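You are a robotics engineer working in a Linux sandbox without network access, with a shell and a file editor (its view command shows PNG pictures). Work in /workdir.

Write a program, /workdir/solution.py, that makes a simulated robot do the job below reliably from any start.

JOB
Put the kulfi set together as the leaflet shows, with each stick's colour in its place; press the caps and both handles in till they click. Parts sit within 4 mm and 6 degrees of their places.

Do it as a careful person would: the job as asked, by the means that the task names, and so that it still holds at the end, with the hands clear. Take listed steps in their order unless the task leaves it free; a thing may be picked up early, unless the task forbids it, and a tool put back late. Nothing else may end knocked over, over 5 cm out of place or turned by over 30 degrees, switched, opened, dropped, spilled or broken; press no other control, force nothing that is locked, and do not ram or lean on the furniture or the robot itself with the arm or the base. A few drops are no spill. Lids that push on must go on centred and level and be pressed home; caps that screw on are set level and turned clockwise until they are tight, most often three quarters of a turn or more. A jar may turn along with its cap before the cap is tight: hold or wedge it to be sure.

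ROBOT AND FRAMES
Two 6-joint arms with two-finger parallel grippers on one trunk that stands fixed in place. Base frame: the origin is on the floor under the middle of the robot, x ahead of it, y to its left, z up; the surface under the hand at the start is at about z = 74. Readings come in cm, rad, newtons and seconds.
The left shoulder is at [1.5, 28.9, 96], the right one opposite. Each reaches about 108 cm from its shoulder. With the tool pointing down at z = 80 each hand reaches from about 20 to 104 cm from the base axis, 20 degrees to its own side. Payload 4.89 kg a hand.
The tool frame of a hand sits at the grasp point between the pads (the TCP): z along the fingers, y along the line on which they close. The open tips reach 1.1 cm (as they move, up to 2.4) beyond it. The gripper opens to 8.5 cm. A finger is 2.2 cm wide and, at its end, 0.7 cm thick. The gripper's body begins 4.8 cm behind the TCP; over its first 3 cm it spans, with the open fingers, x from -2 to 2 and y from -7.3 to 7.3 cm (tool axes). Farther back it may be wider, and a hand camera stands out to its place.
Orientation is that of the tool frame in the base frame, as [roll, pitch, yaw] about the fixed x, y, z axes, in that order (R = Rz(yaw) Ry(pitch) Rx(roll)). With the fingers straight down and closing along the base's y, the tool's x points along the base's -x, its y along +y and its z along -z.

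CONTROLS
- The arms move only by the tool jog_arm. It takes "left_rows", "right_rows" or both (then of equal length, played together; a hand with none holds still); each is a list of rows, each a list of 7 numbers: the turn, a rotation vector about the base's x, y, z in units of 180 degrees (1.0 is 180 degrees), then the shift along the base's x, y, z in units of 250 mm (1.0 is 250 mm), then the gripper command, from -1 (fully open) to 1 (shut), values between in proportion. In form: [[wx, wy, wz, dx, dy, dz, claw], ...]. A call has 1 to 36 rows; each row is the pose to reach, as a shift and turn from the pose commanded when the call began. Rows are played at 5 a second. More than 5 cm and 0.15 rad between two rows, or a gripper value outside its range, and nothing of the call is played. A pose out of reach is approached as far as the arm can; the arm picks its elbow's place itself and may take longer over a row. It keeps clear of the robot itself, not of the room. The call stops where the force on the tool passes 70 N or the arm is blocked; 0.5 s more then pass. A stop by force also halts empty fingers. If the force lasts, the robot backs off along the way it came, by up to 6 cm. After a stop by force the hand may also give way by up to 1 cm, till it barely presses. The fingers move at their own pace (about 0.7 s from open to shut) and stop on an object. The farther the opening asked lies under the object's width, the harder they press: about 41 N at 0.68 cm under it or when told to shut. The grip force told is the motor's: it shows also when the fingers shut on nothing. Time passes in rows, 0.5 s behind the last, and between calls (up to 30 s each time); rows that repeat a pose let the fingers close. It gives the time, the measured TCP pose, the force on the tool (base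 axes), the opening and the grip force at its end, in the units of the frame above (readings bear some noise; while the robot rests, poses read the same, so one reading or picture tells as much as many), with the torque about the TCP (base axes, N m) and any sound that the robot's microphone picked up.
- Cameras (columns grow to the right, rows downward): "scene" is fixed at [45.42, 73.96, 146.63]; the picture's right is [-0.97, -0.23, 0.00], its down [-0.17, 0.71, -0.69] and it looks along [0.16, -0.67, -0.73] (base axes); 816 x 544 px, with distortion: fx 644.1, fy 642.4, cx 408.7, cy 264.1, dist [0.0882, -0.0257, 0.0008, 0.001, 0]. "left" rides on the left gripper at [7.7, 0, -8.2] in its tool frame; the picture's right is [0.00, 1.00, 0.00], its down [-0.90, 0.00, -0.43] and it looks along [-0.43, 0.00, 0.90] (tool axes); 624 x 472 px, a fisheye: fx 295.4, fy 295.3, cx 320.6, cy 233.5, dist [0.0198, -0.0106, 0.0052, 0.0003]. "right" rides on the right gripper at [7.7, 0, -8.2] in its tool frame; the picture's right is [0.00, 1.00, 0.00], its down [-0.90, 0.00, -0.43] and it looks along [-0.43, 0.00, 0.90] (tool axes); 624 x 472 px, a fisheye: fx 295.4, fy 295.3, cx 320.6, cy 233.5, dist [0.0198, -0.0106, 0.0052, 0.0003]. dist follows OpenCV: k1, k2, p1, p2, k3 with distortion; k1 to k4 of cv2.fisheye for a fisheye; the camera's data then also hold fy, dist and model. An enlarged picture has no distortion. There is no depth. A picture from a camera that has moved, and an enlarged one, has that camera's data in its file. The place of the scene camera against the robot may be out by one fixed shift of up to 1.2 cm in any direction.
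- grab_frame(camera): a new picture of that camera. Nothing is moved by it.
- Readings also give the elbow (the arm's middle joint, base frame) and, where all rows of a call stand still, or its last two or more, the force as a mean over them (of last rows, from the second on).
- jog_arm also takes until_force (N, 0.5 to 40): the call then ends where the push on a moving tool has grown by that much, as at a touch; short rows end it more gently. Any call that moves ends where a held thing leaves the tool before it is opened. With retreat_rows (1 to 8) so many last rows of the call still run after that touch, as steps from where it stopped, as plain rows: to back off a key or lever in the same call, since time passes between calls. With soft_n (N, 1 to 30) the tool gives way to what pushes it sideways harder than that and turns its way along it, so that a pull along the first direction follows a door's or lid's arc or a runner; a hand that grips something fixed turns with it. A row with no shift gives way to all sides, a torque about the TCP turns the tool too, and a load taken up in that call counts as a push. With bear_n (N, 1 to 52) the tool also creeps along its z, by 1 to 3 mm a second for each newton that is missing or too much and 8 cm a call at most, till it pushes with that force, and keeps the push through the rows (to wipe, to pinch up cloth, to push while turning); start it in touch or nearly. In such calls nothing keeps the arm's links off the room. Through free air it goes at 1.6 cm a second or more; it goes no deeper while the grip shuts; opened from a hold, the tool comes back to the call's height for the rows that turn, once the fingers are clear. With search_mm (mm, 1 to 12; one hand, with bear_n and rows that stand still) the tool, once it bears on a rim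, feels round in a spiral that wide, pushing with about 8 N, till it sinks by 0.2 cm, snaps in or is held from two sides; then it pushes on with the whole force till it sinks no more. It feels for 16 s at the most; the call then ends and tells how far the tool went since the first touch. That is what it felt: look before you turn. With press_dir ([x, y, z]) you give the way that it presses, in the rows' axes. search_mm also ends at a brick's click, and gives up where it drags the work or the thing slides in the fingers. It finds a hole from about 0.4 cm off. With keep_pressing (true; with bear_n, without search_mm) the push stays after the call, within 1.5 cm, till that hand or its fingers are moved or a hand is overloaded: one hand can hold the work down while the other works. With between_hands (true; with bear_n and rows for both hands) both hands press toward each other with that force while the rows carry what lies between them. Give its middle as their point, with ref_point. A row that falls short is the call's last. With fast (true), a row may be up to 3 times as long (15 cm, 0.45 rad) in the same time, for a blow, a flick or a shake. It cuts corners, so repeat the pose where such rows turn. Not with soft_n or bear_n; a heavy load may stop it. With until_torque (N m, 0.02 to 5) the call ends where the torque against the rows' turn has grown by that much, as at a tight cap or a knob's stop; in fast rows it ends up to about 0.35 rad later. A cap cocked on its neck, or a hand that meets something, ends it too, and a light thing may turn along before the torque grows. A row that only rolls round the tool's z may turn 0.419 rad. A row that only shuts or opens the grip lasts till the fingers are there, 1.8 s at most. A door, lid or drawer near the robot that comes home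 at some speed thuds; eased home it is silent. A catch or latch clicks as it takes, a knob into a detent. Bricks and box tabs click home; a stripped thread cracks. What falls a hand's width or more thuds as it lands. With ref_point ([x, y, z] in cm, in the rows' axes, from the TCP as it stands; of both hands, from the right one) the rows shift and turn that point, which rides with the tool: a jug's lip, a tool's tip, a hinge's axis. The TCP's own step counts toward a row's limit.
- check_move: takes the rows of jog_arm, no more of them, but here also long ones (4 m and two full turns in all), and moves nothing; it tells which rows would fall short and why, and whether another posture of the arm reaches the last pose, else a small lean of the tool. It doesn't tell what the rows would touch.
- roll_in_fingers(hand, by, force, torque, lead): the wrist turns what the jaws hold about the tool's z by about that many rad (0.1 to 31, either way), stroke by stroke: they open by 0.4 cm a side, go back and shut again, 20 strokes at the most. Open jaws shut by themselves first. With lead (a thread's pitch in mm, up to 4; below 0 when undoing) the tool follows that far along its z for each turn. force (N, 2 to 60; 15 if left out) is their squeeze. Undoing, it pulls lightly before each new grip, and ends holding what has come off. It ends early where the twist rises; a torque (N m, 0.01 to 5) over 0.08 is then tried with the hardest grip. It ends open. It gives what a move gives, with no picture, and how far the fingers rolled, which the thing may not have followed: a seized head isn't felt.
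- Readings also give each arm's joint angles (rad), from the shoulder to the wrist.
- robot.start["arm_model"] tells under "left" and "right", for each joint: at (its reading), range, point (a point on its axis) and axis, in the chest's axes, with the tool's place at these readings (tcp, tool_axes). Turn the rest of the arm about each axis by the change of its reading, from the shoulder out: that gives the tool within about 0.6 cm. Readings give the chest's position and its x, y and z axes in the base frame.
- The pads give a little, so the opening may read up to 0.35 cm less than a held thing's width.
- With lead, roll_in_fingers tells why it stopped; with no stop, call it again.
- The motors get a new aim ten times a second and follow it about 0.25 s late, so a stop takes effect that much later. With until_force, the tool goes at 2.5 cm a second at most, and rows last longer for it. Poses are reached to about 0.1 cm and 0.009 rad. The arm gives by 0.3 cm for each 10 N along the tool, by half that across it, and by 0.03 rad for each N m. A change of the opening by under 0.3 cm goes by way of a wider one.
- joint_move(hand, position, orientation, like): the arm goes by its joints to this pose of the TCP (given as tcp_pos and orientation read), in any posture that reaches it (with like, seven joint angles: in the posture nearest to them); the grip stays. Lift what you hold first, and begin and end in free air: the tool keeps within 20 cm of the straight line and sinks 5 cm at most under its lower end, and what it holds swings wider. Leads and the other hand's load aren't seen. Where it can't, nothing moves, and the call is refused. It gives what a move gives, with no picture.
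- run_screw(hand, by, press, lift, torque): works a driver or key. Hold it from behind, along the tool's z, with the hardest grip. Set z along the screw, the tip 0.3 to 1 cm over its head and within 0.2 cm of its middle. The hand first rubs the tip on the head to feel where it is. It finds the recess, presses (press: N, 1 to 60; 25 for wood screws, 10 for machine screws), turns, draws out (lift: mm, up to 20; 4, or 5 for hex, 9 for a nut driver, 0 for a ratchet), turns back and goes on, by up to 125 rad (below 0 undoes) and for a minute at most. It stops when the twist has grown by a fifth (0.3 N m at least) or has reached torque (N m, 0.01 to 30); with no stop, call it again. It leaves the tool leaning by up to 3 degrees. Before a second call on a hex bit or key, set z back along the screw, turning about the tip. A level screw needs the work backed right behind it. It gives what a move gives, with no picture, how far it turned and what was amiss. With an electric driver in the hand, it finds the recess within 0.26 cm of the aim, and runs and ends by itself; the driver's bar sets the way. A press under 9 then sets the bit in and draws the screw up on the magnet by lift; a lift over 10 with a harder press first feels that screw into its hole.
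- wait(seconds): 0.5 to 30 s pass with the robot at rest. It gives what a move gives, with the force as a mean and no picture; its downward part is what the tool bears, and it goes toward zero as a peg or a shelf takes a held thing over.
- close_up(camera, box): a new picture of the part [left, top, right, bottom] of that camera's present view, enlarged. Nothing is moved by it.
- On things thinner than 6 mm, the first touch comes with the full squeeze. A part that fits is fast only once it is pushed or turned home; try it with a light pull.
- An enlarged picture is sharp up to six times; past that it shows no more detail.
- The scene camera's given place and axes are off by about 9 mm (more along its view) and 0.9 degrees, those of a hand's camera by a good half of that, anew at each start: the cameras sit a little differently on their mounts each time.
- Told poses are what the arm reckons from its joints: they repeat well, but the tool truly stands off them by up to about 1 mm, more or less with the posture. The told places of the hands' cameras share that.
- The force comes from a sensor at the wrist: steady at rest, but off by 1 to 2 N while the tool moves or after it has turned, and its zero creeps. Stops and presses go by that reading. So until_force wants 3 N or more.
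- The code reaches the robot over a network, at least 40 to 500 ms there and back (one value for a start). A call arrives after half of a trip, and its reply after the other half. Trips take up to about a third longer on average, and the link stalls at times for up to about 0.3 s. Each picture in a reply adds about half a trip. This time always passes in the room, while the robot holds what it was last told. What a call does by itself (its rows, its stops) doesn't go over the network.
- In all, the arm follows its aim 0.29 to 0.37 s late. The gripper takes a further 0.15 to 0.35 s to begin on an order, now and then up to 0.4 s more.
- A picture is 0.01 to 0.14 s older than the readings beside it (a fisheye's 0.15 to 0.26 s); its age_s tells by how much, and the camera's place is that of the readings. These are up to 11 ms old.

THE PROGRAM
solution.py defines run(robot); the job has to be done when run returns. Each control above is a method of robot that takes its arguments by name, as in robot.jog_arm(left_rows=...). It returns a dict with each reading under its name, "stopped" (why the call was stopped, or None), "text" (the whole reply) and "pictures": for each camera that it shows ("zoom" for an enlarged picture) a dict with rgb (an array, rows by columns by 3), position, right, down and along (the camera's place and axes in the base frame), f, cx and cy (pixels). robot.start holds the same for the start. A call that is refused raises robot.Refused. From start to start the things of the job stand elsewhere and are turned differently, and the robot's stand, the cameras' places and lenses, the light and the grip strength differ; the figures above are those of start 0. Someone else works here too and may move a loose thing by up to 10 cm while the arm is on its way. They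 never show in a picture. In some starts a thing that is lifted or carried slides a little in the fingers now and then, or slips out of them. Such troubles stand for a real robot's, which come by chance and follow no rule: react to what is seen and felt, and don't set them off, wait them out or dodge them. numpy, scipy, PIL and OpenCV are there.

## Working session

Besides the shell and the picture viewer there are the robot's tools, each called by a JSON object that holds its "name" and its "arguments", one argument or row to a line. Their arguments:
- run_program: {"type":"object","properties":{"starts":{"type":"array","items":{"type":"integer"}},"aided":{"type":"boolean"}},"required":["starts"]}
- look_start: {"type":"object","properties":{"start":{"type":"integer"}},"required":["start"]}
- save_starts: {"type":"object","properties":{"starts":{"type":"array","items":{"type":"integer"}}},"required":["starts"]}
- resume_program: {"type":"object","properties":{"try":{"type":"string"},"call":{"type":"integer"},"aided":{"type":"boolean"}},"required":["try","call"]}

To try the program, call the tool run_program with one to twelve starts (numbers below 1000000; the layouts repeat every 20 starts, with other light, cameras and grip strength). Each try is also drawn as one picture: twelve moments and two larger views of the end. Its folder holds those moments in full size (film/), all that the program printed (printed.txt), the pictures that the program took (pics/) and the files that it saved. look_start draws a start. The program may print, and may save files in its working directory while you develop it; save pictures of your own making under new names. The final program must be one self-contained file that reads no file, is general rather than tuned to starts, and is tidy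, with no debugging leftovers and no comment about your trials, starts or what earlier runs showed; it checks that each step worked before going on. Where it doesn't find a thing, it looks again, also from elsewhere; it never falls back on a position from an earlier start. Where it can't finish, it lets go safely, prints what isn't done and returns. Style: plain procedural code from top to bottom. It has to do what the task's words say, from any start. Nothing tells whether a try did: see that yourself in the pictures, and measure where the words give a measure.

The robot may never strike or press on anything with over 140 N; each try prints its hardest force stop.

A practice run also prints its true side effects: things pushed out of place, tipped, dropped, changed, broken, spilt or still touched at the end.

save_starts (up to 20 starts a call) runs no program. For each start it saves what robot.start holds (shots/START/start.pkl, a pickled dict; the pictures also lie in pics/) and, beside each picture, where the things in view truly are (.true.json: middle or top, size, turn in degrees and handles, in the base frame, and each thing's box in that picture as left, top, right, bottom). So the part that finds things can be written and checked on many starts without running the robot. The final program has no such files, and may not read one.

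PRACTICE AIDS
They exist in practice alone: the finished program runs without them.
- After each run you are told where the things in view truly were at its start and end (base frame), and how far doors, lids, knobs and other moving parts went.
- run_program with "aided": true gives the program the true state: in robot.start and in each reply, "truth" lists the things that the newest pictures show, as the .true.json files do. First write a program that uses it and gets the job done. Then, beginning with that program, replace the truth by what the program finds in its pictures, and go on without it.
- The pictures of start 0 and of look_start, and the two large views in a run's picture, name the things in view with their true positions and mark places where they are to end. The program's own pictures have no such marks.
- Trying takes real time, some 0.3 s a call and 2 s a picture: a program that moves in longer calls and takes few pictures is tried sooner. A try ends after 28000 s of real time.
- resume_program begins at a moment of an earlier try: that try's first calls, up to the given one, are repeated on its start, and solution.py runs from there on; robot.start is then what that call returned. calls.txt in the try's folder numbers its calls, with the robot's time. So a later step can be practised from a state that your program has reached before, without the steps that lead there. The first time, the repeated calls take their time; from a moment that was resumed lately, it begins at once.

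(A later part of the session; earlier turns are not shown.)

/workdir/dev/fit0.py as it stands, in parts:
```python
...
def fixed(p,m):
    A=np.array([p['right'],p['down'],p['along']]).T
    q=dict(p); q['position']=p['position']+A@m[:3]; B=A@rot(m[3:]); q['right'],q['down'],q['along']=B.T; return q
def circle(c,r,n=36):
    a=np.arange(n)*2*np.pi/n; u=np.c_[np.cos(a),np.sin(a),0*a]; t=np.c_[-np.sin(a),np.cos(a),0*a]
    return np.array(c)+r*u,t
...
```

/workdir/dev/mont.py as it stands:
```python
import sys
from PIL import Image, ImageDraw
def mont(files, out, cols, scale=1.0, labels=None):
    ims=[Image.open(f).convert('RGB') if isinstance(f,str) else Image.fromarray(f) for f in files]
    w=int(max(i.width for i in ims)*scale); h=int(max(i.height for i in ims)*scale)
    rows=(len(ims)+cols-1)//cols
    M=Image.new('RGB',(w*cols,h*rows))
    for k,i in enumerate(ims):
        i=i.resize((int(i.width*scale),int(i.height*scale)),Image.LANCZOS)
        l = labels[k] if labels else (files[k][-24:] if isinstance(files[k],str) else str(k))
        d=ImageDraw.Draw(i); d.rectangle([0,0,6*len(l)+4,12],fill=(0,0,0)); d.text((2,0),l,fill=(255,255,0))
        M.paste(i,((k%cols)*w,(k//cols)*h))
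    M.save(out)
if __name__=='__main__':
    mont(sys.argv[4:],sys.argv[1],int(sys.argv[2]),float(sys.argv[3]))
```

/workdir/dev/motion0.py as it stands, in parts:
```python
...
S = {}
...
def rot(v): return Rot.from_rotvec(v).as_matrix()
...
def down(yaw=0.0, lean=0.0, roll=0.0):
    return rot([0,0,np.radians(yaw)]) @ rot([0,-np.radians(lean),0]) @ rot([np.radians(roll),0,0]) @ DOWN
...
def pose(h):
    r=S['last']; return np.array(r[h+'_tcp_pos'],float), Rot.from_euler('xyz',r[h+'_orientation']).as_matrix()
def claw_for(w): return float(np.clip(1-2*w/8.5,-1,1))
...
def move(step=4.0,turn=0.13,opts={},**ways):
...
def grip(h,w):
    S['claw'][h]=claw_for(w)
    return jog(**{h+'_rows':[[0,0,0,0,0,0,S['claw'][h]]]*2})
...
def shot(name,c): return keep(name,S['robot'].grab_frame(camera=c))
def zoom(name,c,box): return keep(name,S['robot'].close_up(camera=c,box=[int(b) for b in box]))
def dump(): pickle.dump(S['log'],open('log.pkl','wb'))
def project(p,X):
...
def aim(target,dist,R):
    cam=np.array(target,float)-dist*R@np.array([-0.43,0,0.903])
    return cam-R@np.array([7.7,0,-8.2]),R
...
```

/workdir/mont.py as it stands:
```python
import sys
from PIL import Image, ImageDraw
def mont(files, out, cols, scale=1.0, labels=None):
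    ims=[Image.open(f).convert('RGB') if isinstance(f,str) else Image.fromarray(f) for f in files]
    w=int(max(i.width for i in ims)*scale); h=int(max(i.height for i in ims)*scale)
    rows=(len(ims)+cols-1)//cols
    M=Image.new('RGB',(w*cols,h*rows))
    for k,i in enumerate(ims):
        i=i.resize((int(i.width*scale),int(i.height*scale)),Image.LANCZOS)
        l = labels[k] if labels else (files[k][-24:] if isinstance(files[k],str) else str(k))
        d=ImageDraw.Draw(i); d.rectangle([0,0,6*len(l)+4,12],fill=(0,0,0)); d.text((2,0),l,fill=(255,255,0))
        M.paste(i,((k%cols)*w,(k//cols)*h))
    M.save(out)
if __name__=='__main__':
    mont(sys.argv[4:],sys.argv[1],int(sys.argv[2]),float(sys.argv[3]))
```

View /workdir/v/a.png

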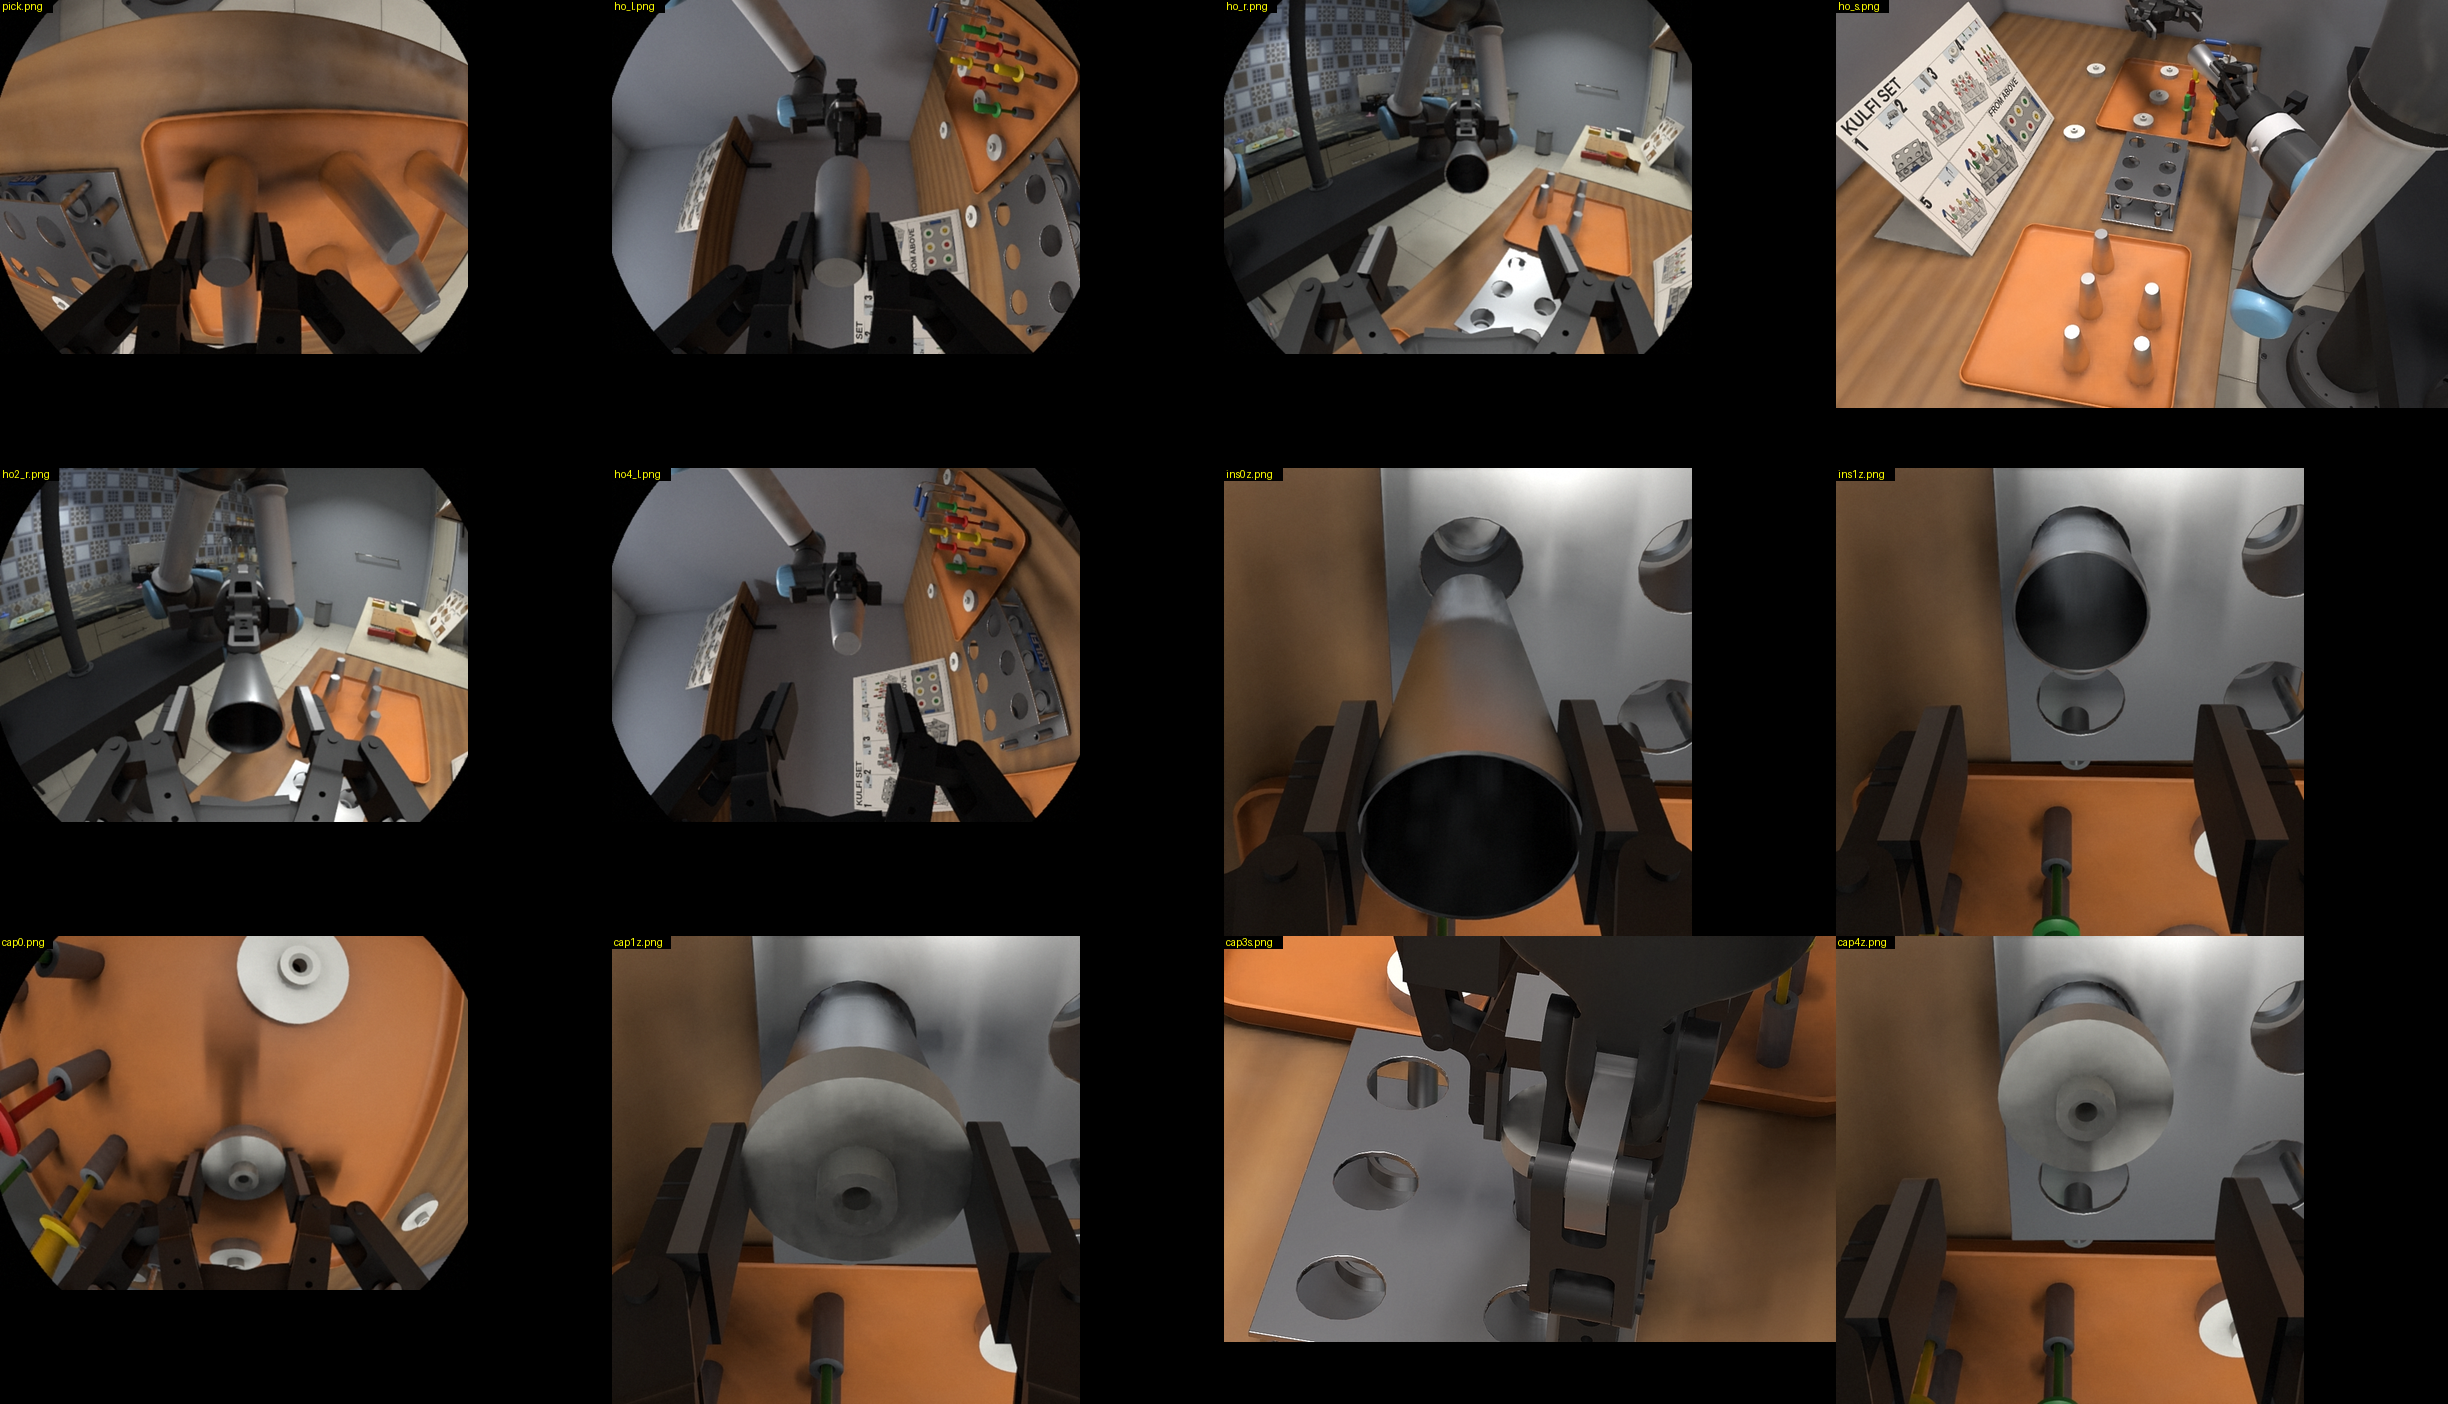

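```bash
cd /workdir; cat >> dev/motion0.py <<'E'
def frame(z,x):
    z=np.array(z,float);z/=np.linalg.norm(z); x=np.array(x,float); x=x-z*(x@z); x/=np.linalg.norm(x); return np.c_[x,np.cross(z,x),z]
def say(n,h):
    r=S['last']; print(n,r['time_s'],r[h+'_tcp_pos'],'F',r[h+'_ft_force'],'open',r[h+'_opening'],r[h+'_grasp_force'])
def slow(h,p,R,step,**o): return move(step=step,opts=o,**{h:[(p,R)]})
E
sed -i "s/if r\['stopped'\] or extra: print(.*/if r['stopped'] or extra: print('  [%.1f]'%r['time_s'],[e[:60] for e in extra], {k:v for k,v in r.items() if 'hear' in k or 'sound' in k})/" dev/motion0.py
cat dev/motion0.py > solution.py; cat >> solution.py <<'E'
def run(robot):
    S['robot']=robot; S['log']=[]; S['claw']={'left':-1.0,'right':claw_for(3)}; S['last']=robot.wait(seconds=0.5)
    up=np.array([0,0,1.0]); st=np.array([58.94,2.79,0]); Rs=rot([0,0,-1.541]); hole=st+Rs@[0,-3.8,0]; R=down(0)
    s=np.array([54.55,-15.42,0])
    move(right=[(s+96*up,R),(s+90*up,R)]); zoom('s0','right',[220,180,420,380])
    slow('right',s+84.5*up,R,2); grip('right',0); say('stick','right'); zoom('s1','right',[220,180,420,380])
    slow('right',s+98*up,R,2); say('lift','right')
    move(right=[(hole+98*up,R),(hole+96.5*up,R)]); zoom('s2','right',[220,180,420,380]); shot('s2f','right')
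    slow('right',hole+87*up,R,0.5,until_force=4); say('in','right'); zoom('s3','right',[220,180,420,380])
    grip('right',3); slow('right',hole+98*up,R,3); zoom('s4','right',[220,180,420,380])
    h=np.array([51.5,-32.16,0]); grip('right',3.5)
    move(right=[(h+98*up,R),(h+92*up,R)]); zoom('h0','right',[200,140,440,380])
    slow('right',h+86.9*up,R,2); grip('right',0); say('handle','right'); shot('h1','right')
    slow('right',h+100*up,R,2); say('lift','right'); shot('h2','right')
    t=st+Rs@[11,0,0]; R2=down(np.degrees(-1.541)+90)
    move(right=[(t+100*up,R2),(t+92*up,R2)]); shot('h3','right'); zoom('h3z','right',[220,80,420,380]); zoom('h3s','scene',[350,90,490,230])
    dump()
E
```

```text
(no output)
```

{"name": "resume_program", "arguments": {
  "try": "004_start0",
  "call": 48
}}

```text
start 0: the program ran to its end; ended at 132 s after 27 calls; force stops 0; side effects: ku bail is still touched; picture: runs/005_start0/film.png
truly, at the start (base frame, cm): kulfi stand middle [59.1, 2.9, 76.8], turned -88.0 degrees; kulfi mould middle [51.2, 42.9, 79.0], turned -87.0 degrees; kulfi stick middle [54.6, -21.1, 79.7], turned -90.0 degrees; kulfi mould middle [51.8, 33.9, 79.0], turned -87.0 degrees; kulfi stick middle [48.1, -15.4, 79.7], turned -90.0 degrees; kulfi mould middle [52.3, 24.9, 79.0], turned -87.0 degrees; kulfi stick middle [48.2, -26.5, 79.7], turned -90.0 degrees; kulfi mould middle [61.2, 43.5, 79.0], turned -87.0 degrees; kulfi stick middle [54.7, -15.4, 79.7], turned -90.0 degrees; kulfi mould middle [61.8, 34.5, 79.0], turned -87.0 degrees; kulfi stick middle [48.2, -21.0, 79.7], turned -90.0 degrees; kulfi mould middle [62.3, 25.5, 79.0], turned -87.0 degrees; kulfi stick middle [54.6, -26.6, 79.7], turned -90.0 degrees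; mould cap middle [82.1, -35.1, 75.0], turned -26.0 degrees; mould cap middle [63.1, -27.0, 75.4], turned -90.0 degrees; mould cap middle [62.7, -38.6, 75.4], turned 14.0 degrees
truly, at the end (base frame, cm): kulfi stand middle [59.1, 2.9, 76.8], turned -88.0 degrees; kulfi mould middle [51.2, 42.9, 79.0], turned -87.0 degrees; kulfi stick middle [54.6, -21.0, 79.7], turned -90.0 degrees; kulfi mould middle [51.8, 33.9, 79.0], turned -87.0 degrees; kulfi stick middle [48.1, -15.4, 79.7], turned -90.0 degrees; kulfi mould middle [55.2, 2.8, 79.4], turned 88.0 degrees; kulfi stick middle [48.2, -26.5, 79.7], turned -90.0 degrees; kulfi mould middle [61.2, 43.5, 79.0], turned -87.0 degrees; kulfi stick middle [55.2, 2.7, 83.5], turned -90.0 degrees; kulfi mould middle [61.8, 34.5, 79.0], turned -87.0 degrees; kulfi stick middle [48.2, -21.0, 79.7], turned -90.0 degrees; kulfi mould middle [62.3, 25.5, 79.0], turned -87.0 degrees; kulfi stick middle [54.6, -26.5, 79.7], turned -90.0 degrees; mould cap middle [82.1, -35.1, 75.0], turned -26.0 degrees; mould cap middle [55.2, 2.8, 84.2], turned -90.0 degrees; mould cap middle [62.7, -38.6, 75.4], turned 14.0 degrees
stick 95.5 [54.55, -15.43, 84.55] F [3.7, 1.3, -1.1] open 1.33 40.8
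lift 98.8 [54.57, -15.43, 97.99] F [3.5, 1.9, -1.9] open 1.33 41.1
  [107.4] ['stopped in row 18 (right hand): the force on the tool change'] {}
in 107.4 [55.09, 2.72, 88.38] F [0.4, 0.5, 1.3] open 1.33 40.8
handle 122.3 [51.53, -32.19, 86.9] F [0.0, 0.0, 0.4] open 1.37 40.4
lift 125.6 [51.46, -32.2, 100.07] F [0.1, 0.2, -1.2] open 1.37 41.0
```

```bash
cd /workdir; d=$(ls -d runs/* | tail -1); cd $d; python3 ../../mont.py ../../v/a.png 4 0.65 s1.png s2.png s3.png s4.png h0.png h1.png h3z.png h3s.png
```

```text
(no output)
```

View /workdir/v/a.png

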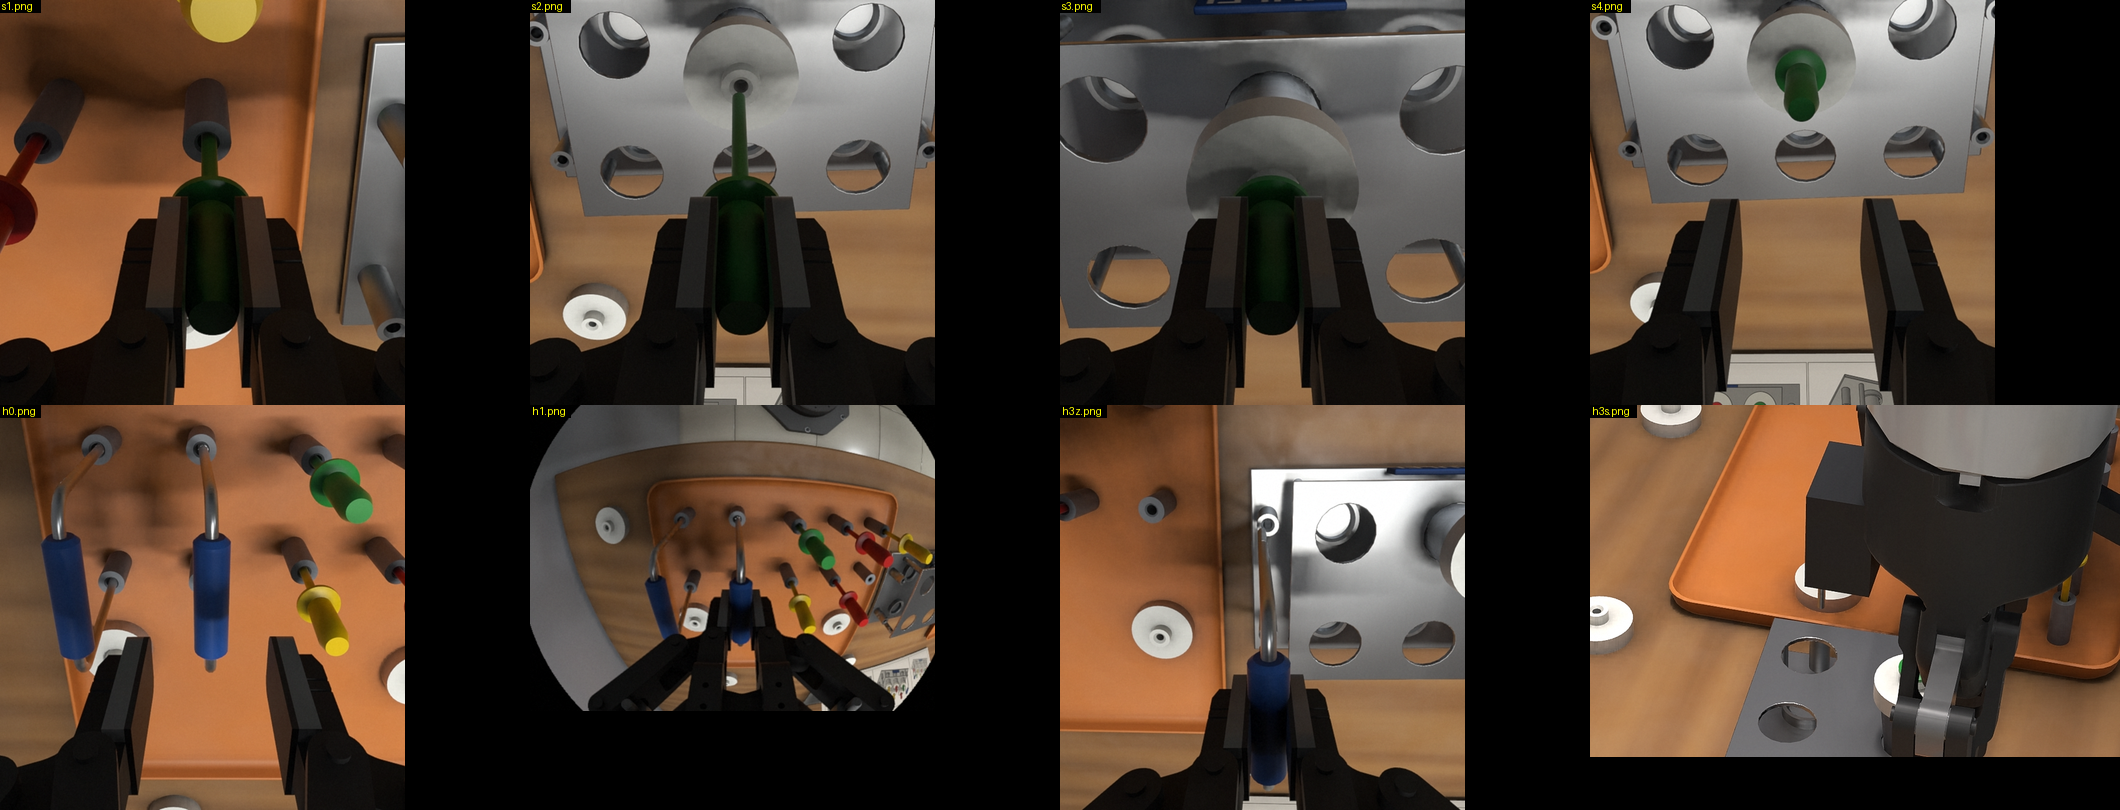

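```bash
cd /workdir; tail -3 runs/005_start0/calls.txt; cat dev/motion0.py > solution.py; cat >> solution.py <<'E'
def run(robot):
    S['robot']=robot; S['log']=[]; S['claw']={'left':-1.0,'right':1.0}; S['last']=robot.wait(seconds=0.5)
    up=np.array([0,0,1.0]); st=np.array([58.94,2.79,0]); Rs=rot([0,0,-1.541])
    t=st+Rs@[11,0,0]; R2=down(np.degrees(-1.541)+90)@rot([0,0,0]); R2=rot(Rs@[0,0.042,0])@R2
    tip=R2@rot([0,0,0])@np.array([0,-0.52,12.5])
    print('tip offset',tip)
    move(right=[(t-tip*[1,1,0]+91.5*up,R2)]); zoom('h3z','right',[220,80,420,280])
    r=slow('right',t-tip*[1,1,0]+86*up,R2,0.4,until_force=5); say('touch','right'); print(r['text'][:300])
    for k in range(8):
        r=slow('right',pose('right')[0]-0.25*up,R2,0.125); say('press','right')
    zoom('h4z','right',[220,80,420,280])
    grip('right',3); slow('right',t+100*up,R2,3); zoom('h5z','right',[220,120,420,320])
    g=np.array([50,-12,104.0]); move(right=[(g,down(0))])
    a=np.array([np.sin(np.radians(35)),-np.cos(np.radians(35)),0]); RL=frame(a,np.cross(a,up))
    p,R=aim(g+8*up,30,RL); move(left=[(p,R)])
    v=R@[-0.43,0,0.903]; y0=np.degrees(np.arctan2(v[1],v[0]))
    for n,y,w in(('g0',y0,8.5),('g1',y0,6),('g2',y0,3),('g3',y0,0),('g4',y0+90,3)):
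        S['claw']['right']=claw_for(w); move(right=[(g,down(y))]); grip('right',w); zoom(n,'left',[190,103,450,363])
    dump()
E
```

```text
73 129.7 s grab_frame
74 130.5 s close_up
75 131.5 s close_up
```

{"name": "resume_program", "arguments": {
  "try": "005_start0",
  "call": 75
}}

```text
start 0: the program ran to its end; ended at 185 s after 33 calls; force stops 0; side effects: none; picture: runs/006_start0/film.png
truly, at the start (base frame, cm): kulfi stand middle [59.1, 2.9, 76.8], turned -88.0 degrees; kulfi mould middle [51.2, 42.9, 79.0], turned -87.0 degrees; kulfi stick middle [54.6, -21.1, 79.7], turned -90.0 degrees; kulfi mould middle [51.8, 33.9, 79.0], turned -87.0 degrees; kulfi stick middle [48.1, -15.4, 79.7], turned -90.0 degrees; kulfi mould middle [52.3, 24.9, 79.0], turned -87.0 degrees; kulfi stick middle [48.2, -26.5, 79.7], turned -90.0 degrees; kulfi mould middle [61.2, 43.5, 79.0], turned -87.0 degrees; kulfi stick middle [54.7, -15.4, 79.7], turned -90.0 degrees; kulfi mould middle [61.8, 34.5, 79.0], turned -87.0 degrees; kulfi stick middle [48.2, -21.0, 79.7], turned -90.0 degrees; kulfi mould middle [62.3, 25.5, 79.0], turned -87.0 degrees; kulfi stick middle [54.6, -26.6, 79.7], turned -90.0 degrees; mould cap middle [82.1, -35.1, 75.0], turned -26.0 degrees; mould cap middle [63.1, -27.0, 75.4], turned -90.0 degrees; mould cap middle [62.7, -38.6, 75.4], turned 14.0 degrees
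truly, at the end (base frame, cm): kulfi stand middle [59.1, 2.9, 76.8], turned -88.0 degrees; kulfi mould middle [51.2, 42.9, 79.0], turned -87.0 degrees; kulfi stick middle [54.6, -21.0, 79.7], turned -90.0 degrees; kulfi mould middle [51.8, 33.9, 79.0], turned -87.0 degrees; kulfi stick middle [48.1, -15.4, 79.7], turned -90.0 degrees; kulfi mould middle [55.2, 2.7, 79.4], turned 88.0 degrees; kulfi stick middle [48.2, -26.5, 79.7], turned -90.0 degrees; kulfi mould middle [61.2, 43.5, 79.0], turned -87.0 degrees; kulfi stick middle [55.2, 2.7, 83.5], turned -90.0 degrees; kulfi mould middle [61.8, 34.5, 79.0], turned -87.0 degrees; kulfi stick middle [48.2, -21.0, 79.7], turned -90.0 degrees; kulfi mould middle [62.3, 25.5, 79.0], turned -87.0 degrees; kulfi stick middle [54.6, -26.5, 79.7], turned -90.0 degrees; mould cap middle [82.1, -35.1, 75.0], turned -26.0 degrees; mould cap middle [55.2, 2.7, 84.2], turned -90.0 degrees; mould cap middle [62.7, -38.6, 75.4], turned 14.0 degrees
tip offset [-1.58023370e-04  5.30188176e-03 -1.25108102e+01]
  [138.9] ['heard: snap', 'stopped in row 13 (right hand): the force on the tool change'] {'heard': 'snap'}
touch 138.9 [59.29, -8.2, 87.34] F [0.9, 0.8, -0.7] open 1.37 40.6
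time_s: 138.9
left_tcp_pos: [49.87, 30.06, 104.85]
left_orientation: [-3.133, 0.005, 3.138]
left_ft_force: [-0.5, -0.1, -0.4]
left_torque: [0.0, -0.07, 0.0]
left_opening: 5.0
left_grasp_force: 0.0
left_joint angles: [-0.038, -0.113, 0.0, 1.922, 1.812, 1.562, -0.042]
left_elbow: [1.19, 41.1, 138.19]

press 140.4 [59.3, -8.19, 87.34] F [-0.6, 0.0, 4.3] open 1.37 40.6
press 141.8 [59.3, -8.19, 87.34] F [-1.6, -0.7, 8.8] open 1.37 40.1
press 143.2 [59.29, -8.19, 87.33] F [-3.4, -1.6, 15.2] open 1.37 40.8
press 144.7 [59.3, -8.19, 87.33] F [-4.9, -2.1, 19.4] open 1.37 41.1
press 146.1 [59.33, -8.16, 87.19] F [-2.9, -1.9, 23.9] open 1.37 40.9
press 147.5 [59.33, -8.16, 86.99] F [-3.3, -1.9, 24.4] open 1.37 40.6
press 149.0 [59.38, -8.15, 86.77] F [-3.0, -2.6, 24.2] open 1.37 40.7
press 150.4 [59.41, -8.16, 86.51] F [-3.1, -2.5, 24.1] open 1.37 41.2
```

```bash
cd /workdir; cat > dev/m3.py <<'E'
from fit0 import *
L={l['name']:l for l in pickle.load(open('/workdir/runs/006_start0/log.pkl','rb'))}
m=np.load('ml0.npy')*[1,1,0.3,1,1,1]
out=[]
for n in ('g0','g2','g4'):
    p=fixed(L[n]['pic'],m); t,R=L[n]['pose']['right']; k=18
    a,z=np.meshgrid(np.arange(-12,12,1/k),np.arange(-20,4,1/k))
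    ax=R[:,0] if n=='g4' else R[:,1]
    u=project(p,t+a.reshape(-1,1)*ax+z.reshape(-1,1)*R[:,2]).astype(np.float32).reshape(*a.shape,2)
    im=cv2.remap(p['rgb'],u[...,0],u[...,1],cv2.INTER_LINEAR); im=(255*(im/255.)**0.5).astype(np.uint8)
    for i in range(0,24,2):
        for j in range(0,24,2): cv2.circle(im,(i*k,j*k),1,(255,0,0) if (i!=12 and j!=20) else (255,255,0),-1)
    out.append(im)
top=np.hstack(out); bot=np.hstack([cv2.resize(L[n]['pic']['rgb'],(432,432),interpolation=cv2.INTER_AREA) for n in('h3z','h4z','h5z')])
Image.fromarray(np.vstack([top,bot])).save('/workdir/v/a.jpg',quality=88)
E
cd dev; python3 m3.py
```

```text
(no output)
```

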